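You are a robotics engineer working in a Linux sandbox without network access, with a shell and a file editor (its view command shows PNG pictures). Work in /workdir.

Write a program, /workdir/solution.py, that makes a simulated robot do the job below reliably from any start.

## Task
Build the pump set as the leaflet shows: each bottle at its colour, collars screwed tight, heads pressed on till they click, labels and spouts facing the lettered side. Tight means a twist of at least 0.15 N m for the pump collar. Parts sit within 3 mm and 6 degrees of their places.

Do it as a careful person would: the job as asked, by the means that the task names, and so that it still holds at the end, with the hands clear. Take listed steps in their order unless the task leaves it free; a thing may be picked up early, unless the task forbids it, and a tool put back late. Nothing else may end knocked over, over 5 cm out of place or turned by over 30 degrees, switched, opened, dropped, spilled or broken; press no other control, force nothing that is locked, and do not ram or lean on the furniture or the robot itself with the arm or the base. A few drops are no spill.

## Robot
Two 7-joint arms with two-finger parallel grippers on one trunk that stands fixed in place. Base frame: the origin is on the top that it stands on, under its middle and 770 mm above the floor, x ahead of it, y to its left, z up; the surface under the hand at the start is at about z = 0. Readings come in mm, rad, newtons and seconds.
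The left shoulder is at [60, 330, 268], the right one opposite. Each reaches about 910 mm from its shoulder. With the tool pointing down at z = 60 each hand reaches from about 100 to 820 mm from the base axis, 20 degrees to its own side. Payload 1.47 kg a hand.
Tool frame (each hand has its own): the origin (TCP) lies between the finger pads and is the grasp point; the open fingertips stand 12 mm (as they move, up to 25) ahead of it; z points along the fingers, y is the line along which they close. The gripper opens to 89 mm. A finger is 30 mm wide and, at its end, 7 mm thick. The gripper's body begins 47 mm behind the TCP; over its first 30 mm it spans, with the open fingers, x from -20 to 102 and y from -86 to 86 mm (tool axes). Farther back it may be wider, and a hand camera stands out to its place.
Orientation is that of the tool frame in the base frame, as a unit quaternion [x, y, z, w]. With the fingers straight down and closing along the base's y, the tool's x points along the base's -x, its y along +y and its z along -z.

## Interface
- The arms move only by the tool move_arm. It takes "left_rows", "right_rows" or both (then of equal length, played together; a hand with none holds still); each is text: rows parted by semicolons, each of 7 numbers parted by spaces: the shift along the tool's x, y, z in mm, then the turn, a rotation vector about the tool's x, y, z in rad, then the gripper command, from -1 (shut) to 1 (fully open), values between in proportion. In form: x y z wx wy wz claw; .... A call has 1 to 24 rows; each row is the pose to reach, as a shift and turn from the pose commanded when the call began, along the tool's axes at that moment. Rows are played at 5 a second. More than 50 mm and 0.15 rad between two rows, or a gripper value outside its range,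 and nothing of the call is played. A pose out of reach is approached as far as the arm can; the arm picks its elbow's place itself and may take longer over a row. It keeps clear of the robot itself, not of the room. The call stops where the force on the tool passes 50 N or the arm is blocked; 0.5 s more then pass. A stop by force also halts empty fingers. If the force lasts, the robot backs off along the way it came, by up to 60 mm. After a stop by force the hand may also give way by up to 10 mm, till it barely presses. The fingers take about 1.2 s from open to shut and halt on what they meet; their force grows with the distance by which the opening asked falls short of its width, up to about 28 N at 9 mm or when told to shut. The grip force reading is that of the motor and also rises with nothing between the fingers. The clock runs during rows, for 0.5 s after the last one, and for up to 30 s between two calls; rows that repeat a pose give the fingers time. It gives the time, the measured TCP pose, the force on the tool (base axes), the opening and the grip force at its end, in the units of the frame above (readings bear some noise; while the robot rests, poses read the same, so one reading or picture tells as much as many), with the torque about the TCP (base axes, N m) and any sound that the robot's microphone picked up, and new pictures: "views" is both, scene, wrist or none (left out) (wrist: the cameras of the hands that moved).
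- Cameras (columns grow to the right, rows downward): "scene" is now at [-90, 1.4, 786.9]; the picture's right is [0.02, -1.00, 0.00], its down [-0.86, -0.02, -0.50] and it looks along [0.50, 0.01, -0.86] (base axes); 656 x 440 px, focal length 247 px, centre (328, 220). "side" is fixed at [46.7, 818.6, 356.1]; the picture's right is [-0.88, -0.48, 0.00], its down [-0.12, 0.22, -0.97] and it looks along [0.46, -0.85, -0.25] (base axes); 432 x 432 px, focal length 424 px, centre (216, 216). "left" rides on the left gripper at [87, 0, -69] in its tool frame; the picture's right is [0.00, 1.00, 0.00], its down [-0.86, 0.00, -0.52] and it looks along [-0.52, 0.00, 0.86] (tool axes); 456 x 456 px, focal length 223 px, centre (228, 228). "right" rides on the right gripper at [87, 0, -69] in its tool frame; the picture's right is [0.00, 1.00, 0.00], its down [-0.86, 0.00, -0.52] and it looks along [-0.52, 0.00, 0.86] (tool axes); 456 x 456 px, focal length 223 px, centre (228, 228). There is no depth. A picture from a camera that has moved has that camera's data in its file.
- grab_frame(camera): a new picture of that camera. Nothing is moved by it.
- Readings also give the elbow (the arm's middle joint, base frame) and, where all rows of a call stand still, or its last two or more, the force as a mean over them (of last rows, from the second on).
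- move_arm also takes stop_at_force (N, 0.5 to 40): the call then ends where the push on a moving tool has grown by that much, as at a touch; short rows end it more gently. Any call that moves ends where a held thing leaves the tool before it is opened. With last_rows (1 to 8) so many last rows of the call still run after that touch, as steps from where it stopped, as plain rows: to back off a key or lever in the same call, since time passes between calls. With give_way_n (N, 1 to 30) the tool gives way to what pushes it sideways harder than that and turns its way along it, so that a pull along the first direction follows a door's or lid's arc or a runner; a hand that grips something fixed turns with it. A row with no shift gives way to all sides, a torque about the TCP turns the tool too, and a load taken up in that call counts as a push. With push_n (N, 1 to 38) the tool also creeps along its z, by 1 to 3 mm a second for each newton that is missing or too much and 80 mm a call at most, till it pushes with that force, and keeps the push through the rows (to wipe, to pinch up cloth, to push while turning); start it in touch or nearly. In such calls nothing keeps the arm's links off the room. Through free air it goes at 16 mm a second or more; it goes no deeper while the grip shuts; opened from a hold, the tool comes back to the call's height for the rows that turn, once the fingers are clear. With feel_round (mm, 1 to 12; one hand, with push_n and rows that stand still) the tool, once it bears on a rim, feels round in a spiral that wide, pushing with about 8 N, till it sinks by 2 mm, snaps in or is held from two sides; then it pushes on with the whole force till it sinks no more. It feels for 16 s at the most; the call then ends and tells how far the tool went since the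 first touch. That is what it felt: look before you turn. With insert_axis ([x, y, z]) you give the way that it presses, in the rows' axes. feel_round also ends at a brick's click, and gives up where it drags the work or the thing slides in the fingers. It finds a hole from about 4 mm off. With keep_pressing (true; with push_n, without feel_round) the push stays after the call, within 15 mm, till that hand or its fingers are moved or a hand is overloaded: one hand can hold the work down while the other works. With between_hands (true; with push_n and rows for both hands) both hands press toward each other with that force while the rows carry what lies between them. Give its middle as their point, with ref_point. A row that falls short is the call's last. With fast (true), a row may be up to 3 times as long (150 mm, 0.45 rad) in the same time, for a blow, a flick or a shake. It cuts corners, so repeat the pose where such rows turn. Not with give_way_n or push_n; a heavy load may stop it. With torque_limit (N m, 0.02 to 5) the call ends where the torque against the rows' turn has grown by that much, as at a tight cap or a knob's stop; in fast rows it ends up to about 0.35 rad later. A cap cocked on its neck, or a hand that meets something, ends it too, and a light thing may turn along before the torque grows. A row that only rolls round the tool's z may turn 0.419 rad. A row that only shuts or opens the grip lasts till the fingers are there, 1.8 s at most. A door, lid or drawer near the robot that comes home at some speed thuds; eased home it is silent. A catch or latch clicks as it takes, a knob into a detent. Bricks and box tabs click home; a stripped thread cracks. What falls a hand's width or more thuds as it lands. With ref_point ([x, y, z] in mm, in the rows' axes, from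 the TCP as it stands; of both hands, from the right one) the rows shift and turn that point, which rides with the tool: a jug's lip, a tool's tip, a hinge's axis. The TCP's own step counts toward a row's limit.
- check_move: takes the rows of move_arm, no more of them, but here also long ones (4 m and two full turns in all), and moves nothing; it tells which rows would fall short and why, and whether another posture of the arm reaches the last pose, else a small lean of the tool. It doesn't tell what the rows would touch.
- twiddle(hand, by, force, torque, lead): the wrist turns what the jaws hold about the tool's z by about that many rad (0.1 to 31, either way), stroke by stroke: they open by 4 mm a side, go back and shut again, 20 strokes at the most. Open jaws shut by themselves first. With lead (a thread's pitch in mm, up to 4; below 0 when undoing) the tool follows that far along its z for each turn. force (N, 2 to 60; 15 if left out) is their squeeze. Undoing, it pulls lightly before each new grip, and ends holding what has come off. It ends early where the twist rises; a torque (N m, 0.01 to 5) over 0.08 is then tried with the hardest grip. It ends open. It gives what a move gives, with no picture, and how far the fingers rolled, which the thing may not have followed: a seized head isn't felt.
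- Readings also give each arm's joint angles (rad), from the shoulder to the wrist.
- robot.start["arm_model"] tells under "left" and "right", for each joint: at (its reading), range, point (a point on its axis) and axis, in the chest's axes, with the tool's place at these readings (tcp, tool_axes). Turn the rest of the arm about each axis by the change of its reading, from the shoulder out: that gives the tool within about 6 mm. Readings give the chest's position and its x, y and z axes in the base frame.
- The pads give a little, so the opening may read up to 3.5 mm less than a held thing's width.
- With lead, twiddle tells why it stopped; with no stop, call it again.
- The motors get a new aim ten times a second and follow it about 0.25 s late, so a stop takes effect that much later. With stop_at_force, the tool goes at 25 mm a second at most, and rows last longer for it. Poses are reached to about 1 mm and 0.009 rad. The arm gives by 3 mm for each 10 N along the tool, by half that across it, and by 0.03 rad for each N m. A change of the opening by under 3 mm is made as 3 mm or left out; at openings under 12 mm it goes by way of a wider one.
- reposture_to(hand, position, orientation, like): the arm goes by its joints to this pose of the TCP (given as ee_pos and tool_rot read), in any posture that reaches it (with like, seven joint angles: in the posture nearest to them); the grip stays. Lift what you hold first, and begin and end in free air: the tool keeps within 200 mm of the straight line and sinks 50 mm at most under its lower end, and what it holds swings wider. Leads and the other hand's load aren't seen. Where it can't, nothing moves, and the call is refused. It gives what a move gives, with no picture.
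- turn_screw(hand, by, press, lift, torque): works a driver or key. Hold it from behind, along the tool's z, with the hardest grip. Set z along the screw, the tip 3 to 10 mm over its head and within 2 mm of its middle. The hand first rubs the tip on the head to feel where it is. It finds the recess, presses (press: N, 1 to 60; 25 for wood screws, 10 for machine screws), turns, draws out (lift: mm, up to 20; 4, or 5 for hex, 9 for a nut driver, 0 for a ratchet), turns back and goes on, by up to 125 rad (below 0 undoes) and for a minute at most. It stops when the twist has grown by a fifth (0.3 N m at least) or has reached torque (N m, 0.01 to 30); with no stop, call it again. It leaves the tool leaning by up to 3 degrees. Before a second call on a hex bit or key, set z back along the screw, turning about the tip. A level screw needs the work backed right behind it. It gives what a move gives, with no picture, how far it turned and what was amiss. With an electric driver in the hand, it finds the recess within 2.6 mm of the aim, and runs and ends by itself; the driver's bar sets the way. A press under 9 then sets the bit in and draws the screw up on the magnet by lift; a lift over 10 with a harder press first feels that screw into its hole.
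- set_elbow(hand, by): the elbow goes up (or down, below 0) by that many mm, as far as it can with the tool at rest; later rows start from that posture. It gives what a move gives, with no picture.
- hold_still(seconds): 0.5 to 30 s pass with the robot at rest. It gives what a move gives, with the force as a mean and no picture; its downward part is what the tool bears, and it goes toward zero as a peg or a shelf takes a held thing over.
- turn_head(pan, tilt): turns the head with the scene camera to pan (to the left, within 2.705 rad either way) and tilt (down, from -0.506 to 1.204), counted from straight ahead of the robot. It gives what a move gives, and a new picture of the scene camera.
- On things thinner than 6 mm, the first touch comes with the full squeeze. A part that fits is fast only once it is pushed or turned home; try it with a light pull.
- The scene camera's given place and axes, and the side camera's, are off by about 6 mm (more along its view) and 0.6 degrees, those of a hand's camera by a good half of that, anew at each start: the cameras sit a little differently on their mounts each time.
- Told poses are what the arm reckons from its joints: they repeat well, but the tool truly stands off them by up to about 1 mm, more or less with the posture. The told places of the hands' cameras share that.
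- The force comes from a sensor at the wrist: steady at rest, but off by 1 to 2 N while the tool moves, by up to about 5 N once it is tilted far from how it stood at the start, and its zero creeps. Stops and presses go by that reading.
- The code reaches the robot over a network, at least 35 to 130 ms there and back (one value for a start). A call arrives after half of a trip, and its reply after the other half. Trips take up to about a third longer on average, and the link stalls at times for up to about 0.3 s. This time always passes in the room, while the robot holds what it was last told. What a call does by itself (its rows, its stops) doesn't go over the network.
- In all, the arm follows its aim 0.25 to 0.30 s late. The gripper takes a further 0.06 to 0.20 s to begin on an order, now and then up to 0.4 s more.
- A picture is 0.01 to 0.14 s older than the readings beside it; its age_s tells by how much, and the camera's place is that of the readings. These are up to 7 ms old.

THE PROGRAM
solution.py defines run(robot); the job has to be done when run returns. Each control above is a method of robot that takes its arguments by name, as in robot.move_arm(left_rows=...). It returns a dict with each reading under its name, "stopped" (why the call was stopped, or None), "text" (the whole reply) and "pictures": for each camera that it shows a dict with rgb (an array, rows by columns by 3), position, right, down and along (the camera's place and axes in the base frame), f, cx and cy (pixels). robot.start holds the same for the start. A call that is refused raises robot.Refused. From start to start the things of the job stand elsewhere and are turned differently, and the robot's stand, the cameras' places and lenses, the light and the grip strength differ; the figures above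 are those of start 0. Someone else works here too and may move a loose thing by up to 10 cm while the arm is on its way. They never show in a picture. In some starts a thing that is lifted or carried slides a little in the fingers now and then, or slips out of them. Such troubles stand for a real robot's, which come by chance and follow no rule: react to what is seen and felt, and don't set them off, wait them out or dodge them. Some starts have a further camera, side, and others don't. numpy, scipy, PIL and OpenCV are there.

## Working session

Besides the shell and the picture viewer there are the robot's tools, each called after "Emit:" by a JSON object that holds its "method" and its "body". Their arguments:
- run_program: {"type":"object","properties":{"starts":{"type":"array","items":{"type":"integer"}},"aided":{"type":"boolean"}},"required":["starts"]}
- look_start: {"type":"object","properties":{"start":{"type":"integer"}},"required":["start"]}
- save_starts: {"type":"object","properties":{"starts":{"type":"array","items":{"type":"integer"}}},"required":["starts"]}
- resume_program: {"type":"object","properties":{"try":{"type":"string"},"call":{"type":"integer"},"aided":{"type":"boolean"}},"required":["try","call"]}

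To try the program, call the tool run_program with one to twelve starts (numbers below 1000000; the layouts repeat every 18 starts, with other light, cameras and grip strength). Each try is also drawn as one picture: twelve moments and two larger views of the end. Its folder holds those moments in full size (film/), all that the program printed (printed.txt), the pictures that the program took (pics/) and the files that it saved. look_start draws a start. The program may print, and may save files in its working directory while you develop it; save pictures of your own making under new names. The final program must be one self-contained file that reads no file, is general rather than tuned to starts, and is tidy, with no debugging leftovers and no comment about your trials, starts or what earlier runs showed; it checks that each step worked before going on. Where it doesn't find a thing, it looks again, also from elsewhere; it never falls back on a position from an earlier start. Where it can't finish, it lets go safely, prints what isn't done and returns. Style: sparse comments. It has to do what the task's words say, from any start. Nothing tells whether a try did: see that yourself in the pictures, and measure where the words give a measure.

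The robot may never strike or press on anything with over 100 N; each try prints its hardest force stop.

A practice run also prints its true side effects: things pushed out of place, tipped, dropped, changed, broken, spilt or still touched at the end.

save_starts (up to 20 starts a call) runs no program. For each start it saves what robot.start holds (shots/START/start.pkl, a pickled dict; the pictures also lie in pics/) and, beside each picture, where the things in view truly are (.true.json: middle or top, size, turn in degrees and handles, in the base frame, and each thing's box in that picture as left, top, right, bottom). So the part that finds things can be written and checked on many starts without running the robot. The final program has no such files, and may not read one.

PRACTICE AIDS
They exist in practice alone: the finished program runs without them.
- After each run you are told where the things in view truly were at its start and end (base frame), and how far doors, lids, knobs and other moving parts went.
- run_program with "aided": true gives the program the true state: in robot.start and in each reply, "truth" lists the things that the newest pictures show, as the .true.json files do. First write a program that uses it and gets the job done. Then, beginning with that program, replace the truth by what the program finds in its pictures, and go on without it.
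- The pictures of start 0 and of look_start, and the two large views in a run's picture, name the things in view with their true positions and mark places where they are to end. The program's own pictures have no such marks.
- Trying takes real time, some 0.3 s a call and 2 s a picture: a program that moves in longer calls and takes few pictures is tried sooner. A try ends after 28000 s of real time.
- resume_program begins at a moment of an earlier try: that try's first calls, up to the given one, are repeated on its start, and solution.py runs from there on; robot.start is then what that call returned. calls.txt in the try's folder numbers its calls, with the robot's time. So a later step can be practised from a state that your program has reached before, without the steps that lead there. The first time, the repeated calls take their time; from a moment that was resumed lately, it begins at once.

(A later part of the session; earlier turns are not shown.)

```bash
cd /workdir; cat src/60_world.py; sed -n 1,260p src/70_job.py
```

```text
# ---------------------------------------------------------------- what is where

class Part:
    """A loose part. T is its pose in the base frame or, while it is held, in the tool's."""

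    def __init__(self, kind, T, views, sure):
        self.kind, self.T, self.views, self.sure = kind, T, views, sure
        self.grasp, self.origin, self.tries = None, T, 0

    @property
    def centre(self):
        return apply(self.T, self.kind.middle)

    def follow_in_hand(self, view):
        """Finds how the part sits in the fingers by now."""
        kind, taken = self.kind, inv(self.grasp.T)
        pieces = PUMP[:2] + PUMP_TOP if kind is PUMPS else kind.pieces
        bulk, twist = (HEAD[1].points, 0.06) if kind is HEADS else (kind.corners, 0)
        screens = [(finger_pads(view.width) + finger_backs(view.width) + PALM, np.eye(4))]
        flat, crooked = (0.7, 0.2, 1, 0.006, 0.03, 0.006), (1.5, 1, 1.5, 0.08, 0.08, 0.08)

        def fit(T, slack, *rounds):
            for spans in rounds:
                body = Body(pieces, T, slack, self.grasp.pinch, True, screens, twist).refine([view], spans)
                T = body.T
            moved = min(np.linalg.norm(apply(T - before, bulk), axis=1).max() for before in (self.T, taken))
            evidence = (body.support - 0.4) * (body.count / 80 if twist else 1)
            body.merit = evidence - 0.09 * moved / np.sqrt(body.count + 1) - 0.1 * (slack is crooked)
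            return body

        def leading(count):
            return sorted(fits, key=lambda body: -body.merit)[:count]

        fits = [fit(T, flat, (3, 2, 1, 0)) for T in (self.T, taken)]
        if twist:
            fits += [fit(self.T @ spin(a), flat, (3, 2, 1, 0)) for a in angles(48)]
        if leading(1)[0].support < 0.88:
            pinch = apply(self.T, self.grasp.pinch)
            fits += [fit(pose(pinch + (x, 0, z), turn * EY) @ pose(-pinch) @ T, flat, (6, 4, 3), (2, 1, 0))
                     for T in [self.T] + [body.guess for body in leading(1) if twist]
                     for x in (0, -5, 5) for z in (0, 6, -5) for turn in (0, -0.15, 0.15)]
            fits += [fit(body.T, crooked, (4, 3, 2, 1, 0)) for body in leading(3)]
        if leading(1)[0].support > 0.35:
            self.T = leading(1)[0].T


def level(kind, T):
    """Stands a nearly upright part straight."""
    if tilt(T) > 0.1:
        return T
    return pose(apply(T, kind.middle), heading(T) * EZ) @ pose(-kind.middle)


class World:
    def __init__(self):
        self.caddy = self.rack = self.leaflet = None
        self.fence = -400.0
        self.loose, self.stacks, self.tight = [], [[], [], []], [False] * 3

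    def seat(self, kind, k):
        sunk = THREAD * (kind is COLLARS and self.tight[k])
        return self.caddy @ shift(PITCH * (k - 1), 0, kind.level - sunk)

    def seated(self, but=None):
        return [(kind.pieces, self.seat(kind, k)) for k, stack in enumerate(self.stacks) for kind in stack if (kind, k) != but]

    def fixtures(self):
        return [(MAST + FEET, np.eye(4)), (LEAFLET, self.leaflet), (RACK[1:2], self.rack @ shift(z=-2))]

    def screens(self, but=None):
        """What may hide a part from a camera."""
        return (self.fixtures() + [(CADDY[:1], self.caddy)] + self.seated(but)
                + [(part.kind.pieces, part.T) for part in self.loose if part is not but and part.kind in BOTTLES])

    def solids(self, but=None):
        """What the arms have to keep clear of. The sides of the table aren't looked over, so they count as full."""
        sides = [Piece(box((100, 700), (-1000, self.fence - away), (0, high))) for away, high in ((0, 310), (170, 450))]
        solids = [(MAST + BOUNDS + sides, np.eye(4))]
        if self.leaflet is None:
            return solids + [([Piece(box((430, 900), (-480, 700), (0, 275)))], np.eye(4))]
        return (solids + [(LEAFLET, self.leaflet), (RACK, self.rack), (CADDY, self.caddy)] + self.seated(but)
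                + [(part.kind.pieces, part.T) for part in self.loose if part is not but])

    def find_fixtures(self, views):
        filled = [(colour, 0.3, pad(PITCH * (k - 1) + np.array([-17, 17]), (-17, 17), 100))
                  for k, colour in enumerate(COLOURS) if self.stacks[k]]
        score, caddy = spot(views, CADDY_PROBES + filled, angles(60), 4)
        other, rack = spot(views, RACK_PROBES, angles(60), 6)
        if min(score, other) < 0.6:
            raise Surprise("the caddy or the rack isn't in sight")
        self.caddy, self.rack = caddy, rack
        if self.leaflet is None:
            self.fence = rack[1, 3] - 230
        self.leaflet = spot(views, LEAFLET_PROBES, np.radians(np.arange(-130, -49, 4)), 8)[1]

    def track_caddy(self, views, spans=(6, 4, 2, 0)):
        fit = Body(CADDY, self.caddy, (3, 3, 0.2, 0.001, 0.001, 0.03), screens=self.fixtures() + self.seated())
        if fit.refine(views, spans).support < 0.5:
            raise Surprise("the caddy has moved")
        self.caddy = fit.T

    def find_parts(self, views, held):
        """Makes a new list of the loose parts."""
        rack = Body(RACK_FACES, self.rack, (10, 10, 0.5, 0.001, 0.001, 0.1), screens=self.fixtures())
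        self.rack = rack.refine([view for view in views if view.eye[2] > 350], (10, 6, 4, 2, 0)).T
        self.loose = []
        for x in (-PUMP_PITCH, 0, PUMP_PITCH):
            T = self.rack @ shift(x, SHELF_Y, SHELF_TOP)
            near = best_views(views, T[:3, 3], 20)
            fit = Body(PUMP[2:], T, (3, 3, 0.3, 0.003, 0.003, 0)).refine(near, (5, 3, 2, 0))
            if fit.support > 0.45:
                self.loose.append(Part(PUMPS, fit.T, near, True))
        for kind in BOTTLES + [PUMPS, COLLARS, HEADS]:
            if self.missing(kind, held):
                self.loose += self.search(kind, self.missing(kind, held), views)

    def missing(self, kind, held):
        known = [part.kind for part in self.loose + held] + sum(self.stacks, [])
        return max((1 if kind in BOTTLES else 3) - known.count(kind), 0)

    def search(self, kind, count, views):
        screens, large = self.screens(), kind.length > 100
        turns = kind.turns(24 if large else 12, [4])
        scores, places = sweep(views, kind.probes, turns, *FLOOR, 5 if kind in BOTTLES else 3, screens)
        scores[:, nearest(screens, np.dstack([places, np.full(places.shape[:2], 30)]), 9) < 6] = -9
        found = []
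        for score, T in peaks(scores, places, turns, count + 2, 60 if large else 28):
            if score > 0.25 and sum(fit.support > 0.7 for _, fit, _ in found) < count:
                centre = apply(T, kind.middle)
                near = best_views(views, centre, 0.4 * kind.length)
                if len(near) > 1:
                    fits = identify(kind, near, centre, screens)
                    taken = [part.centre for part in self.loose] + [apply(fit.T, kind.middle) for _, fit, _ in found]
                    if fits[0].merit + score > 1.1 and all(norm(apply(fits[0].T, kind.middle) - other) > 15 for other in taken):
                        found.append((fits[0].merit + 0.5 * score, fits[0], near))
        found.sort(key=lambda entry: -entry[0])
        return [Part(kind, level(kind, fit.T), views if kind in BOTTLES else near, fit.support > 0.65 and tilt(fit.T) < 0.1)
                for _, fit, near in found[:count]]

    def track(self, part, views, spans):
        """Follows a loose part in new pictures."""
        kind, lean = part.kind, 0.004 if tilt(part.T) < 0.02 else 0.02
        fit = Body(kind.pieces, part.T, (2, 2, 0.4, lean, lean, 0.05), kind.middle, screens=self.screens(part))
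        if fit.refine(views, spans).count > 15:
            if fit.support < 0.45:
                raise Surprise("the %s has moved" % kind.name)
            part.T = fit.T

    def on_seat(self, kind, k, views, rises=(0,), slack=(0.7, 0.7, 2, 0.005, 0.005, 0.1)):
        """Fits a part at or over its place on a bottle."""
        pieces = PUMP_TOP if kind is PUMPS else kind.pieces
        screens = [(CADDY[:1], self.caddy)] + self.seated((kind, k))

        def fit(T):
            return Body(pieces, T, slack, kind.middle, screens=screens).refine(views)

        best = max((fit(shift(z=rise) @ self.seat(kind, k)) for rise in rises), key=lambda body: body.support)
        if kind is HEADS:
            best = max((fit(best.guess @ spin(a)) for a in angles(48)), key=lambda body: body.count * (body.support - 0.4))
        return best

    def near_seat(self, kind, k, views):
        return self.on_seat(kind, k, views, (0, 5, 12, 28), (3, 3, 4, 0.1, 0.1, 0.2))

    def search_seat(self, kind, k, views):
        """Adds a part that has come to lie at its place to the loose ones."""
        fit = self.near_seat(kind, k, views)
        if fit.support > 0.55:
            self.loose.append(Part(kind, fit.T, views, True))


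# ---------------------------------------------------------------- the job

# Where each hand looks the table over from: x, y and the bearing of its camera in degrees.
LOOKOUTS = {"left": [(380, 90, -20), (270, 190, -140), (440, 340, 0), (330, 400, 100)],
            "right": [(320, -340, -100), (440, -280, 0), (260, -120, 140), (380, -20, 20)]}
BACK = shift(z=-45)
HOPS = np.vstack([ring(1, 0, 6)[[0, 3, 1, 4, 2, 5]], ring(2, 0, 12)[np.arange(12) * 5 % 12]])
Way = collections.namedtuple("Way", "cost index arm posture")


def lean(tool):
    return np.pi - tilt(tool)


def offers(kind, giver, opening):
    """The grasps from the top that another hand, at that pose in the part's frame, leaves room for; with costs, the best first."""
    hand, found = [(finger_pads(opening) + finger_backs(opening) + PALM + LENS, giver)], []
    for grasp in kind.grasps:
        if grasp.use is TAKE:
            room = nearest(hand, np.vstack([apply(grasp.T @ shift(z=z), hand_skin(grasp.opening)) for z in (0, -30)]), 10).min()
            if room > 2.5:
                found.append((grasp.cost + np.interp(room, (2.5, 5, 10), (3, 1, 0)), grasp))
    return sorted(found, key=lambda offer: offer[0])


class Job:
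    def __init__(self, robot):
        self.robot, state = robot, dict(robot.start)
        self.arms = left, right = Arm(robot, "left", state), Arm(robot, "right", state)
        left.other, right.other = right, left
        self.world = World()
        self.surveys, self.stale, self.calibrated = 0, True, set()
        self.failed = []

    # ------------------------------------------------------------ getting there

    def ways(self, arms, paths, costs, width, but=None, load=(), count=10, **options):
        """The paths of the tool that are free and within reach, the best first."""
        solids, X = self.world.solids(but), hand_skin(width)
        around = solids + [(FEET + TABLE, np.eye(4))]
        costs = np.array(costs, float) + [lean(path[-1]) for path in paths]
        for k, path in enumerate(paths):
            if lean(path[-1]) > 0.85 or nearest(around, apply(path[-1], X), 2).min() < 1.0:
                costs[k] = np.inf
                continue
            passed = [shift(z=z) @ path[-1] for z in (8, 40)] + [blend(path[0], path[-1], 0.5), path[0], shift(z=60) @ path[0]]
            room = nearest(around, np.vstack([apply(T, X[::2]) for T in passed]), 12).min()
            costs[k] += np.inf if room < 2 else np.interp(room, (2, 5, 10), (4, 1.5, 0))
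        found = []
        for arm in arms:
            own = costs + [2.0 * sum(name == arm.name and gap(T, path[-1]) < 8 and norm(rotvec(inv(T) @ path[-1])) < 0.5
                                     for name, T in self.failed) for path in paths]
            own += 0.4 * (not arm.other.aside) + max(-arm.side * paths[0][-1][1, 3], 0) / 400
            order = [k for k in np.argsort(own) if own[k] < np.inf]
            if norm(paths[0][-1][:2, 3] - arm.chain.points[0, :2]) < 820:
                for first in range(0, min(len(order), 3 * count), count):
                    some = order[first:first + count]
                    extra, postures = arm.postures([paths[k] for k in some], solids, width, load, **options)
                    found += [Way(own[k] + c, k, arm, q) for k, c, q in zip(some, extra, postures) if c < np.inf]
                    if extra.min() < 2:
                        break
        return sorted(found, key=lambda way: way.cost)

    def park(self, arm):
        if not arm.aside:
            arm.travel(arm.rest, self.world.solids())

    def go(self, way):
        self.park(way.arm.other)
        way.arm.travel(way.posture, self.world.solids())

    def peek(self, arms, target, bearing, out, up):
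        """A picture of a point, taken from about that bearing; none if no hand can get there."""
        options = [(turn, rise) for turn in (0, -0.45, 0.45, -0.9, 0.9) for rise in (0, 50, 100)]
        paths = [[upright(target + apply(spin(bearing + turn), (out, 0, up + rise)), bearing + turn)] for turn, rise in options]
        costs = [1.5 * abs(turn) + rise / 50 for turn, rise in options]
        for arm in arms:
            width = arm.load.grasp.width if arm.load else arm.opening
            for way in self.ways([arm], paths, costs, width, load=arm.carried, count=5)[:1]:
                with contextlib.suppress(Setback):
                    self.go(way)
                    arm.move(paths[way.index][0])
                    return [arm.look()]
        return []

    def nearest_first(self, point):
        """The free arms, the one that is handier for a point first."""
        return sorted((arm for arm in self.arms if not arm.load), key=lambda arm: 150 * arm.aside - arm.side * point[1])

    def circle(self, arms, target, up):
        away = target - arms[0].chain.points[0]
        return [view for turn in (-1.6, 0, 1.6) for view in self.peek(arms, target, np.arctan2(away[1], away[0]) + turn, 0, up)]

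    # ------------------------------------------------------------ looking

    def survey(self):
        """Looks the table over, each time from other places, and finds what is on it."""
        world, views = self.world, []
        aside = (0, 0, 0) if not self.surveys else np.random.default_rng(self.surveys).uniform(-1, 1, 3) * (40, 40, 0.5)
        self.surveys += 1
        for arm in self.arms:
            own = []
            if not arm.load and arm.opening < OPEN:
                arm.grip(OPEN)
            for x, y, bearing in LOOKOUTS[arm.name]:
                own += self.peek([arm], np.array([x + aside[0], y + aside[1], 0]), np.radians(bearing) + aside[2], 0, 330)
            if own:
                balance(own)
            views += own
        world.find_fixtures(views)
        for arm in self.arms:
            if arm not in self.calibrated:
                views += self.calibrate(arm, views)
        world.track_caddy(views, (10, 6, 4, 2, 0))
        held = [arm.load for arm in self.arms if arm.load]
        world.find_parts(views, held)
        for k, stack in enumerate(world.stacks):
            for kind in [BOTTLES[k], PUMPS, COLLARS, HEADS][len(stack):][:1]:
                if world.missing(kind, held):
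                    centre = apply(world.seat(kind, k), kind.middle)
                    world.search_seat(kind, k, self.circle(self.nearest_first(centre) or self.arms, centre, 110))
        self.stale = False

    def calibrate(self, arm, views):
        world = self.world
        away = world.caddy[:3, 3] - arm.chain.points[0]
        near = [view for turn in (-2.1, 0, 2.1)
                for view in self.peek([arm], world.caddy[:3, 3], np.arctan2(away[1], away[0]) + turn, 0, 150)]
        fit = len(near) > 1 and calibrate(near, [view for view in views if view.mount is arm.mount], world.caddy)
        if not fit or fit.support < 0.75:
            arm.mount.T = arm.mount.told.copy()
            raise Surprise("the caddy isn't where it was seen")
        world.caddy = fit.T
        self.calibrated.add(arm)
        return near

    def examine(self, part):
        """Makes sure how a loose part lies, and which face of a bottle has the label."""
        world, kind = self.world, part.kind
        arms, screens = self.nearest_first(part.centre), world.screens(part)
        if not part.sure:
            close = self.circle(arms, part.centre, 0.5 * kind.length + 70)
            views = (close + best_views(part.views, part.centre, 0.4 * kind.length))[:5]
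            fit = len(views) > 1 and identify(kind, views, part.centre, screens)[0]
            if not fit or fit.support < 0.5:
                raise Surprise("the %s isn't where it was seen" % kind.name)
            part.T, part.views, part.sure = level(kind, fit.T), close + part.views, True
        if kind in BOTTLES:
            part.T, margin = face_label(kind.tint, part.T, part.views, screens)
            for side in (1, -1, 1):
                if margin < 0.2:
                    facing = -part.T[:3, 1] if abs(part.T[2, 1]) < 0.7 else side * part.T[:3, 0]
                    part.views = part.views + self.peek(arms, part.centre, np.arctan2(facing[1], facing[0]), 90, 110)
                    part.T, margin = face_label(kind.tint, part.T, part.views, screens)

    def check_load(self, arm):
        """Makes sure how the part sits in the fingers; returns the picture."""
        part, view = arm.load, arm.look()
        if abs(arm.width - part.grasp.width) > 5:
            self.put_down(arm)
            raise Surprise("the %s has turned in the fingers" % part.kind.name)
        part.follow_in_hand(view)
        return view

    # ------------------------------------------------------------ fetching

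    def ways_in(self, arm, kind, k, grasp, tool):
        """The ways to a part's place with the tool at that pose in the part's frame, and the part's turn for each."""
        seat, turns = self.world.seat(kind, k), [spin(a) for a in angles(12 if kind.round else 1)]
        paths = [[shift(z=kind.entry + 10) @ seat @ turn @ tool, seat @ turn @ tool] for turn in turns]
        across = [0.5 * kind.round * abs((turn @ tool)[0, 0]) for turn in turns]
        ways = self.ways([arm], paths, across, grasp.opening, load=apply(inv(tool), kind.corners), count=6)
        return [(way, turns[way.index]) for way in ways]

    def plan(self, part, k):
        """The best way to take a part, so that one hand or the other can bring it to its place."""
        kind, screens = part.kind, self.world.screens(part)
        best, onward = (np.inf, None, None), {}
        known = kind.grasps + pinches(kind, part.T)
        for (use, opening), grasps in itertools.groupby(known, lambda grasp: (grasp.use, grasp.opening)):
            grasps = [grasp for grasp in grasps if grasp.cost < best[0] and lean(part.T @ grasp.T) < 0.85
                      and nearest([(kind.pieces, inv(grasp.T))], hand_skin(opening), 2).min() > 1]
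            if not grasps:
                continue
            paths = [[part.T @ grasp.T @ BACK, part.T @ grasp.T] for grasp in grasps]
            costs = [grasp.cost + 2 * (not in_sight(screens, (path[0] @ CAMERA)[:3, 3], apply(part.T, [grasp.pinch]))[0])
                     for grasp, path in zip(grasps, paths)]
            load = apply(inv(grasps[0].T), kind.corners) if use is TAKE else ()
            for way in self.ways(self.arms, paths, costs, opening, part, load):
                grasp, cost = grasps[way.index], way.cost
                if use is TAKE and cost + 0.3 < best[0]:
                    key = way.arm, (round(grasp.T[2, 0], 2), grasp.cost) if kind.round else way.index
                    if key not in onward:
                        onward[key] = min([w.cost for w, _ in self.ways_in(way.arm, kind, k, grasp, grasp.T)] + [np.inf])
                    cost += onward[key]
                elif use is GIVE and cost + 0.3 < best[0]:
                    cost += min([extra for extra, _ in offers(kind, grasp.T, grasp.opening)] + [np.inf])
                if cost + 0.3 < best[0]:
                    best = cost, way, grasp
        return best[1:]

    def fetch(self, kind, k):
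        """Picks up a part of this kind; returns the arm that holds it."""
        parts = sorted((part for part in self.world.loose if part.kind is kind),
                       key=lambda part: (sum(gap(T, part.T) < 60 for _, T in self.failed), not part.sure, tilt(part.T) > 0.1))
        for part in [part for part in parts if gap(part.T, self.world.seat(kind, k)) < 40] or parts:
            self.examine(part)
            way, grasp = self.plan(part, k)
            if way:
                self.failed.append((way.arm.name, part.T @ grasp.T))
                self.pick(part, way, grasp)
                self.failed.pop()
                return way.arm
        raise Surprise("no %s is %s" % (kind.name, "within reach" if parts else "in sight"))

    def pick(self, part, way, grasp):
        arm, world = way.arm, self.world
        self.go(way)
        world.track(part, [arm.look()], (5, 3, 2, 0))
        arm.reach(part.T @ grasp.T @ BACK, opening=grasp.opening)
        world.track(part, [arm.look()], (4, 3, 2, 1, 0))
        self.take(arm, part.kind, grasp, part.T)
        world.loose.remove(part)
        part.origin, part.grasp, part.T, arm.load = part.T, grasp, inv(grasp.T), part
        arm.move(shift(z=20) @ arm.aim, step=7)

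    def take(self, arm, kind, grasp, T):
        """Feels its way to a part at that pose and grips it."""
        goal = T @ grasp.T
        arm.move(goal @ shift(z=-28), step=10)
        arm.move(goal, step=6, stop_at_force=6)
        if gap(arm.T, goal) > 3 or abs(arm.grip(0) - grasp.width) > 4:
            self.let_go(arm, grasp)
            raise Surprise("the %s wasn't taken" % kind.name)

    def let_go(self, arm, grasp):
        arm.load = None
        arm.grip(grasp.opening)
        arm.move(arm.aim @ shift(z=-15), arm.aim @ BACK, step=12)

    def hand_over(self, giver, k):
        """Passes a part that is held by its lower end to the other hand; returns that hand."""
        part, taker, solids = giver.load, giver.other, self.world.solids()
        kind, standoff = part.kind, shift(z=-70)
        meetings = [frame((330, 0, 320), (np.sin(swing), taker.side * np.cos(swing), rise), EX) @ spin(a) @ pose(-part.grasp.pinch)
                    for swing in (0, -0.6) for rise in (0, 0.9) for a in angles(8)]
        giving, postures = giver.postures([[M @ inv(part.T)] for M in meetings], solids, giver.width, giver.carried)
        meetings = [(giving[i], meetings[i], postures[i]) for i in np.argsort(giving)[:14] if giving[i] < np.inf]
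        best = np.inf, None, None
        for cost, grasp in offers(kind, inv(part.T), part.grasp.opening)[:10] if meetings else ():
            if cost + 2 < best[0]:
                cost += min([way.cost for way, _ in self.ways_in(taker, kind, k, grasp, grasp.T)] + [np.inf])
            if cost + 2 < best[0]:
                taking, _ = taker.postures([[M @ grasp.T @ standoff, M @ grasp.T] for _, M, _ in meetings], solids, grasp.opening,
                                           beside=giver.rest)
                best = min([best] + [(cost + c + own, grasp, q) for (c, _, q), own in zip(meetings, taking)], key=lambda entry: entry[0])
        cost, grasp, posture = best
        if cost == np.inf:
```

```bash
cd /workdir; sed -n 261,522p src/70_job.py; cat dev/wrap.py
```

```text
            self.put_down(giver)
            raise Setback("the %s can't be passed on" % kind.name)
        self.go(Way(cost, 0, giver, posture))
        self.check_load(giver)
        goal = giver.T @ part.T @ grasp.T
        taker.grip(grasp.opening)
        costs, postures = taker.postures([[goal @ standoff, goal]], solids, grasp.opening, beside=giver.q)
        if costs[0] == np.inf:
            raise Setback("the other hand can't reach the %s" % kind.name)
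        taker.travel(postures[0], solids)
        taker.reach(goal @ standoff)
        taker.move(goal @ shift(z=-28), step=10)
        taker.move(goal, step=6, stop_at_force=5)
        if gap(taker.T, goal) > 3 or abs(taker.grip(0) - grasp.width) > 4:
            self.let_go(taker, grasp)
            taker.move(taker.T @ BACK)
            raise Setback("the %s wasn't taken over" % kind.name)
        self.let_go(giver, part.grasp)
        part.grasp, part.T, taker.load = grasp, inv(grasp.T), part
        giver.move(giver.T @ shift(z=-30))
        return taker

    def put_down(self, arm):
        """Sets what the hand holds on a free spot of the table."""
        part, solids = arm.load, self.world.solids() + [(FEET, np.eye(4))]
        spots = pad(range(200, 501, 30), range(-300, 301, 30), 10)
        free = nearest(solids, spots, 110) - 0.1 * np.linalg.norm(spots - (330, 100 * arm.side, 0), axis=1)
        goals = [part.origin] + [pose(spots[free.argmax()] * (1, 1, 0)) @ spin(a) @ part.kind.resting(T)
                                 for T in (pose(-part.kind.middle), pose(turn=rotvec(part.origin))) for a in angles(8)]
        paths = [[shift(z=40) @ T @ inv(part.T), T @ inv(part.T)] for T in goals]
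        ways = self.ways([arm], paths, [3] + [0] * 16, part.grasp.opening, load=arm.carried)
        if not ways:
            raise Setback("there is no place for the %s" % part.kind.name)
        self.go(ways[0])
        start, end = paths[ways[0].index]
        arm.move(start)
        arm.move(shift(z=-3) @ end, step=5, stop_at_force=3)
        self.world.loose.append(Part(part.kind, arm.T @ part.T, [], False))
        self.let_go(arm, part.grasp)

    # ------------------------------------------------------------ building

    def aim(self, kind, k, view):
        """The pose that a part is to take, on the axis of what is there already."""
        world = self.world
        world.track_caddy([view])
        seat = world.seat(kind, k)
        if world.stacks[k]:
            under = world.stacks[k][-1]
            fit = world.on_seat(under, k, [view], slack=(0.7, 0.7, 0.2, 0.002, 0.002, 0.03))
            if fit.support > 0.5:
                seat[:2, 3] = fit.T[:2, 3]
        return seat

    def lower(self, arm, goal):
        """Lowers the load to its place; where it catches, it is lifted and tried a little aside. Tells whether it went in."""
        kind = arm.load.kind

        def left():
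            return arm.T[2, 3] - goal[2, 3]

        if arm.move(shift(z=-2.5) @ goal, step=5, stop_at_force=4)["stopped"]:
            for hop in HOPS:
                caught, aside = left(), pose(kind.play * hop) @ goal
                if caught < kind.drop:
                    break
                arm.move(shift(z=2) @ arm.aim, shift(z=caught + 2) @ aside)
                arm.move(shift(z=caught - 3.6) @ aside, step=1.4, stop_at_force=3)
                if kind.drop < left() < caught - 2:
                    arm.move(shift(z=-2.5) @ aside, step=5, stop_at_force=4)
        if left() > kind.drop:
            arm.move(shift(z=max(kind.entry + 9 - left(), 0)) @ arm.aim, step=10)
            return False
        return True

    def insert(self, arm, k):
        part, world = arm.load, self.world
        kind = part.kind
        ways = self.ways_in(arm, kind, k, part.grasp, inv(part.T))
        if not ways or part.tries == 3:
            self.put_down(arm)
            raise Setback("the %s can't be brought to its place as it is held" % kind.name)
        way, turn = ways[0]
        part.tries += 1
        self.failed.append((arm.name, world.seat(kind, k) @ turn @ inv(part.T)))
        self.go(way)
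        hover = shift(z=kind.entry + 9)
        for _ in range(4):
            goal = self.aim(kind, k, self.check_load(arm)) @ turn @ inv(part.T)
            there = gap(arm.T, hover @ goal) < 3
            arm.reach(hover @ goal, step=30)
            if there:
                break
        if not self.lower(arm, goal):
            raise Setback("the %s didn't go in" % kind.name)
        left, home = arm.T[2, 3] - goal[2, 3], kind is not HEADS
        if not home:
            home = clicked(arm.move(shift(z=-left - 8) @ arm.aim, step=2, stop_at_force=26))
            arm.move(arm.T)
        elif left > 2:
            arm.move(shift(z=-left - 2.5) @ arm.aim, step=5, stop_at_force=8)
        self.let_go(arm, part.grasp)
        world.stacks[k].append(kind)
        if not home:
            self.press_head(arm, k)
        self.check_seat(kind, k, [arm.look()])
        self.failed.pop()

    def press_head(self, arm, k):
        """Presses a head home with the shut fingers."""
        goal = upright(apply(self.world.seat(HEADS, k), (0, 0, HEAD[1].points[:, 2].max() + reach(0))), heading(arm.T))
        arm.move(shift(z=25) @ goal, opening=0)
        arm.move(shift(z=-10) @ goal, step=2, stop_at_force=32)
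        arm.move(shift(z=25) @ goal)
        arm.grip(40)

    def check_seat(self, kind, k, views):
        """Makes sure that the part stayed in its place; returns its pose."""
        world = self.world
        if views:
            world.track_caddy(views)
        seat, fit = world.seat(kind, k), world.on_seat(kind, k, views)
        if fit.support < 0.5 or gap(fit.T, seat) > 3:
            views = views + self.circle(self.nearest_first(seat[:3, 3]), apply(seat, kind.middle), 100)
            fit = world.near_seat(kind, k, views)
            if fit.support < 0.3 or gap(fit.T, seat) > 4.5:
                world.stacks[k].pop()
                if fit.support < 0.5:
                    raise Surprise("the %s isn't in its place" % kind.name)
                world.loose.append(Part(kind, fit.T, views, True))
                raise Setback("the %s sits too high" % kind.name)
        return fit.T

    def install(self, kind, k):
        if kind not in self.world.stacks[k]:
            arm = next((arm for arm in self.arms if arm.load), None) or self.fetch(kind, k)
            if arm.load.grasp.use is CLEAR:
                self.put_down(arm)
                raise Setback("the %s lies awkwardly" % kind.name)
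            self.insert(self.hand_over(arm, k) if arm.load.grasp.use is GIVE else arm, k)

    def regrip(self, kind, k, roll, askew=0.0):
        """Takes hold, from straight above, of a part that is in its place; returns the arm, the grasp and the part's pose."""
        world = self.world
        grasps = [grasp for grasp in kind.grasps if grasp.cost == 0]
        seat = world.seat(kind, k) @ spin(askew)
        ways = self.ways(self.nearest_first(seat[:3, 3]), [[seat @ grasp.T @ BACK, seat @ grasp.T] for grasp in grasps],
                         np.zeros(len(grasps)), grasps[0].opening, (kind, k), count=16, roll=roll)
        if not ways:
            raise Setback("the %s is out of reach" % kind.name)
        arm, grasp = ways[0].arm, grasps[ways[0].index]
        self.go(ways[0])
        world.track_caddy([arm.look()])
        arm.reach(world.seat(kind, k) @ spin(askew) @ grasp.T @ BACK, opening=grasp.opening)
        view = arm.look()
        world.track_caddy([view])
        fit = world.on_seat(kind, k, [view], (0, -4), (0.7, 0.7, 1, 0.001, 0.001, 0.1))
        if abs(heading(inv(seat) @ fit.T)) > 0.3:
            raise Setback("the %s isn't turned as it seemed" % kind.name)
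        self.take(arm, kind, grasp, fit.T)
        return arm, grasp, fit.T

    def tighten(self, k):
        arm, grasp, _ = self.regrip(COLLARS, k, (0, 3.5))
        for _ in range(7):
            if "torque" in (arm.roll(1, 0.25, push_n=4, torque_limit=0.18) or ""):
                break
            arm.grip(grasp.opening)
            arm.roll(-1, 0.4)
            arm.grip(0)
        for _ in range(3):
            stopped = arm.call("twiddle", hand=arm.name, by=4, torque=0.25, lead=3)["stopped"] or ""
            if "torque" in stopped:
                break
        arm.opening = arm.width
        arm.move(arm.T @ shift(z=-15), arm.T @ BACK, step=12)
        if "torque" not in stopped:
            raise Setback("a collar doesn't come tight")
        self.world.tight[k] = True
        fit = self.world.on_seat(COLLARS, k, [arm.look()], (0, THREAD))
        if fit.support > 0.6 and fit.T[2, 3] > self.world.seat(COLLARS, k)[2, 3] + 2.5:
            self.world.tight[k] = False
            raise Setback("a collar isn't all the way down")

    def check_labels(self):
        """Looks at the bottles from the lettered side, and sets any anew that shows no label there."""
        world = self.world
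        for k, kind in enumerate(BOTTLES):
            self.install(kind, k)
        front, arms = -world.caddy[:3, 1], self.nearest_first(world.caddy[:3, 3])
        views = self.peek(arms, apply(world.caddy, (0, 0, 80)), np.arctan2(front[1], front[0]), 100, 130)
        if views:
            world.track_caddy(views)
        for k, kind in enumerate(BOTTLES):
            seat = world.seat(kind, k)
            if between(face_label(kind.tint, seat, views, world.screens((kind, k)))[0][:3, 1], seat[:3, 1]) > 1:
                world.stacks[k].pop()
                world.loose.append(Part(kind, seat, views, True))
                raise Setback("the %s's label faces another way" % kind.name)

    def point_spout(self, k):
        world = self.world
        self.install(HEADS, k)
        for _ in range(3):
            seat = world.seat(HEADS, k)
            arms, front = self.nearest_first(seat[:3, 3]), -seat[:3, 1]
            views = self.peek(arms, apply(seat, HEADS.middle), np.arctan2(front[1], front[0]), 0, 70)
            askew = heading(inv(seat) @ self.check_seat(HEADS, k, views))
            if abs(askew) < 0.045:
                return
            arm, grasp, T = self.regrip(HEADS, k, (0, askew), askew)
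            arm.move(arm.aim @ spin(heading(inv(world.seat(HEADS, k)) @ T)))
            self.let_go(arm, grasp)
        raise Setback("a spout stays askew")

    def persist(self, step, *arguments):
        """Tries a step until it works; returns why it was given up, if it was."""
        for _ in range(10):
            try:
                if self.stale:
                    self.survey()
                return step(*arguments)
            except (Setback, self.robot.Refused) as setback:
                reason, self.stale = str(setback), self.stale or isinstance(setback, Surprise)
        return reason

    def steps(self):
        for k, kind in enumerate(BOTTLES):
            yield "the %s in its pocket" % kind.name, self.install, kind, k
        yield "the labels to the front", self.check_labels
        for k, colour in enumerate(COLOURS):
            yield "the pump of the %s bottle" % colour, self.install, PUMPS, k
        for k, colour in enumerate(COLOURS):
            yield "the collar of the %s bottle" % colour, self.install, COLLARS, k
            yield "tightening the %s bottle's collar" % colour, self.tighten, k
        for k, colour in enumerate(COLOURS):
            yield "the head of the %s bottle" % colour, self.install, HEADS, k
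        for k, colour in enumerate(COLOURS):
            yield "the check of the %s bottle's spout" % colour, self.point_spout, k

    def finish(self):
        for arm in self.arms:
            for _ in range(2):
                with contextlib.suppress(Setback, self.robot.Refused):
                    if arm.load:
                        self.put_down(arm)
                    self.park(arm)


def run(robot):
    job = Job(robot)
    steps = list(job.steps())
    try:
        while steps:
            reason = job.persist(*steps[0][1:])
            if reason:
                print("Gave up: %s." % reason)
                break
            steps.pop(0)
    finally:
        job.finish()
    print("Not done: %s." % "; ".join(step[0] for step in steps) if steps else "The pump set is built.")


# ================= development wrapper (not part of the final program)
import pickle, sys, time, traceback
SHOTS = []
LOG = open('log.txt', 'w')
def log(*a): print(*a, file=LOG, flush=True)
def fmt(T): return '%s yaw %.1f tilt %.1f' % (T[:3, 3].round(1), np.degrees(heading(T)), np.degrees(tilt(T)))
def stack(n=2): return '<'.join(f.name for f in traceback.extract_stack()[::-1] if f.name not in ('stack', 'f', 'call', 'play', 'run', '<module>', '_run_code', '_run_module_as_main', 'persist', 'setback', 'move', 'look', 'repose', 'wrapped', '__init__', '<listcomp>', '<lambda>'))[:70]
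class Spy:
    def __init__(s, r):
        s.r = r; s.start = r.start; s.Refused = r.Refused; s.truth = []; s.n = 0; s.drop_at = None
        s.state = {k: v for k, v in r.start.items() if k not in ('pictures', 'truth', 'text')}
    def __getattr__(s, n):
        def f(**kw):
            if s.drop_at is not None and s.n >= s.drop_at:
                s.drop_at = None
                for arm in JOBS[0].arms:
                    if arm.load:
                        log('** injected drop of', arm.load.kind.name, arm.T[:3, 3].round()); print('** drop', arm.load.kind.name, arm.T[:3, 3].round())
                        s.r.move_arm(**{arm.name + '_rows': '0 0 0 0 0 0 %.3f' % ((arm.width + 12) / 44.5 - 1)}); s.r.move_arm(**{arm.name + '_rows': '0 0 0 0 0 0 -1'}); s.n += 2
            s.n += 1
            try: o = getattr(s.r, n)(**kw)
            except s.r.Refused as e:
                log('   REFUSED', n, stack(), str(e)[:300], {k: np.round(v, 2).tolist() if isinstance(v, list) else v for k, v in kw.items() if 'rows' not in k}); s.n -= 1; raise
            s.state.update({k: v for k, v in o.items() if k not in ('pictures', 'truth', 'text')})
            h = kw.get('hand') or kw.get('camera') or ('left' if 'left_rows' in kw else 'right')
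            extra = [l for l in o['text'].split('\n') if not l.startswith(('t:', 'left_', 'right_', 'chest', 'head pan', 'left joints', 'right joints'))]
            if n == 'grab_frame':
                log('  #%d shot %d %s %s' % (s.n, len(SHOTS), h, stack()))
            elif h in ('left', 'right'):
                log('  #%d [%.1f] %s %s %s p%s w%.1f F%s %s %s' % (s.n, s.state['t'], h[0], n[:4], stack()[:34], np.round(s.state[h + '_ee_pos'], 1).tolist(), s.state[h + '_grip_width'],
                    np.round(s.state[h + '_wrist_force']).astype(int).tolist(), {k: v for k, v in kw.items() if isinstance(v, (int, float))} or '', ' | '.join(extra)[:300]))
            if o.get('pictures'):
                s.truth = o.get('truth') or []
                for c, p in o['pictures'].items():
                    SHOTS.append(dict(p, cam=c, truth=o.get('truth'), state=dict(s.state), tag=stack(), call=s.n))
            return o
        return f
NAMES = {'pump': 'dip tube pump', 'collar': 'pump collar', 'head': 'pump head'}
def versus(robot, kind, T):
    things = robot.truth['things'] if isinstance(robot.truth, dict) else robot.truth
    name = 'pump caddy' if kind is None else NAMES.get(kind.name, kind.name)
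    X = apply(T, CADDY[0].points if kind is None else kind.points)
    lo, hi = (CADDY[0].points if kind is None else kind.points).min(0), (CADDY[0].points if kind is None else kind.points).max(0)
    c = apply(T, (lo + hi) / 2)
    same = [t for t in things if name in t['name'] or (kind in BOTTLES and kind.tint in t['name'] and 'bottle' in t['name'])]
    if not same: return fmt(T) + ' (no truth)'
    t = min(same, key=lambda t: norm(c - t['centre']))
    return '%s err %s yaw %.1f/%.1f tilt %.1f/%.1f' % (c.round(1), (c - t['centre']).round(1), np.degrees(heading(T)), t['yaw'], np.degrees(tilt(T)), t['tilt'])
def hook(cls, name, after=None, before=None):
    plain = getattr(cls, name)
    def wrapped(*a, **k):
        if before: before(*a, **k)
        out = plain(*a, **k)
        if after: after(out, *a, **k)
        return out
    setattr(cls, name, wrapped)
JOBS = []
def snapshot(job):
    w = job.world
    return dict(caddy=w.caddy, rack=w.rack, leaflet=w.leaflet, fence=w.fence, parts=[(p.kind.name, p.T, p.sure) for p in w.loose],
                stacks=[[k.name for k in s] for s in w.stacks], tight=list(w.tight), calibrated=[a.name for a in job.calibrated],
                arms={a.name: dict(mount=a.mount.T, gains=a.mount.gains, opening=a.opening,
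                                   load=a.load and (a.load.kind.name, a.load.T, a.load.grasp.T, a.load.origin)) for a in job.arms})
SNAPS = {}
plain_run = run
def run(robot):
    robot = Spy(robot)
    np.set_printoptions(suppress=True, linewidth=200)
    def setback(self, *a): Exception.__init__(self, *a); log('!!', type(self).__name__, a, stack()); print('[%d] %s' % (robot.state['t'], a[0]))
    Setback.__init__ = setback
    hook(Job, '__init__', lambda o, j, r: JOBS.append(j))
    def step(j, step, *a):
        log('== call %d t %.0f cpu %.0f' % (robot.n, robot.state['t'], time.process_time()), step.__name__, [getattr(x, 'name', x) for x in a]); SNAPS[robot.n] = snapshot(j)
    hook(Job, 'persist', before=step)
    hook(Job, 'survey', lambda o, j: log('survey: caddy', fmt(j.world.caddy), 'rack', fmt(j.world.rack), ''.join('\n     %s %s %s' % (p.kind.name, fmt(p.T), p.sure) for p in j.world.loose)))
    hook(Job, 'examine', lambda o, j, p: log(' examined', p.kind.name, fmt(p.T)))
    hook(Job, 'plan', lambda o, j, p, k: log(' plan', p.kind.name, o[0] and (o[0].arm.name, round(o[0].cost, 1), o[1].use, 'lean %.0f' % np.degrees(lean(p.T @ o[1].T)), o[0].posture.round(2))))
    hook(World, 'track', lambda o, w, p, *a: log(' track', p.kind.name, versus(robot, p.kind, p.T)))
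    hook(World, 'track_caddy', lambda o, w, *a: log(' caddy', versus(robot, None, w.caddy)))
    hook(World, 'on_seat', lambda o, w, kind, k, *a, **kw: log(' on_seat', kind.name, k, 'sup %.2f n %d' % (o.support, o.count), 'off', (inv(w.seat(kind, k)) @ o.T)[:3, 3].round(1), versus(robot, kind, o.T)))
    hook(Job, 'check_load', lambda o, j, arm: log(' load', arm.load.kind.name, 'slid', (arm.load.grasp.T @ arm.load.T)[:3, 3].round(1), np.degrees(rotvec(arm.load.grasp.T @ arm.load.T)).round(1), versus(robot, arm.load.kind, arm.T @ arm.load.T)))
    def moved(o, arm, *goals, **k):
        if not o['stopped'] and gap(arm.T, goals[-1]) > 0: ERRS.append(gap(arm.T, goals[-1]))
        if not o['stopped'] and gap(arm.T, goals[-1]) > 2.5: log('   OFF by', (arm.T[:3, 3] - goals[-1][:3, 3]).round(1))
    ERRS, SUPS = [], []
    def followed(o, part, view):
        best = [b for b in SUPS if b.T is part.T]
        log('    first %.2f' % SUPS[0].support, 'best %.2f n %d' % (best[0].support, best[0].count) if best else 'kept', 'of', len(SUPS)); SUPS.clear()
    hook(Part, 'follow_in_hand', followed)
    hook(Arm, 'move', moved)
    plain_refine = Body.refine
    def refine(bodies, views, *a, **k):
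        out = plain_refine(bodies, views, *a, **k)
        if sys._getframe(1).f_code.co_name == 'fit': SUPS.append(out)
        if sys._getframe(1).f_code.co_name in ('track', 'track_caddy'): log('    (sup %.2f n %d)' % (out.support, out.count))
        return out
    Body.refine = refine
    rng = np.random.default_rng(int(robot.start['pictures']['scene']['rgb'].sum()))
    left = dict(FAULTS)
    def chance(name, p):
        if left.get(name, 0) > 0 and rng.random() < p:
            left[name] -= 1; return True
    def picked(o, j, *a):
        if chance('drop', 0.25): robot.drop_at = robot.n + int(rng.choice([0, 0, 1, 2, 3, 4, 6]))
    hook(Job, 'pick', picked)
    def examined(o, j, p):
        if p.kind in BOTTLES and chance('label', 0.25):
            p.T = p.T @ spin(np.pi / 2 * rng.integers(1, 4)); log('** injected label'); print('** label')
    hook(Job, 'examine', examined)
    askew, plain_seat = [0], World.seat
    World.seat = lambda w, kind, k: plain_seat(w, kind, k) @ spin(askew[0] * (kind is HEADS))
    def inserting(j, arm, k):
        if arm.load.kind is HEADS and chance('spout', 0.3):
            askew[0] = rng.choice([-1, 1]) * rng.choice([0.15, 0.5, 1.0, 2.5]); log('** injected askew', askew); print('** askew', askew)
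        elif chance('caddy', 0.05):
            j.world.caddy = shift(*rng.uniform(-60, 60, 2)) @ j.world.caddy; log('** injected caddy'); print('** caddy')
    hook(Job, 'insert', before=inserting)
    hook(Job, 'let_go', lambda *a: askew.__setitem__(0, 0))
    try: plain_run(robot)
    finally:
        log('end t %.0f cpu %.0f' % (robot.state['t'], time.process_time()), 'move errors', np.percentile(ERRS + [0], (50, 90, 99)).round(2))
        pickle.dump(SHOTS, open('shots.pkl', 'wb')); pickle.dump(SNAPS, open('snaps.pkl', 'wb'))
```

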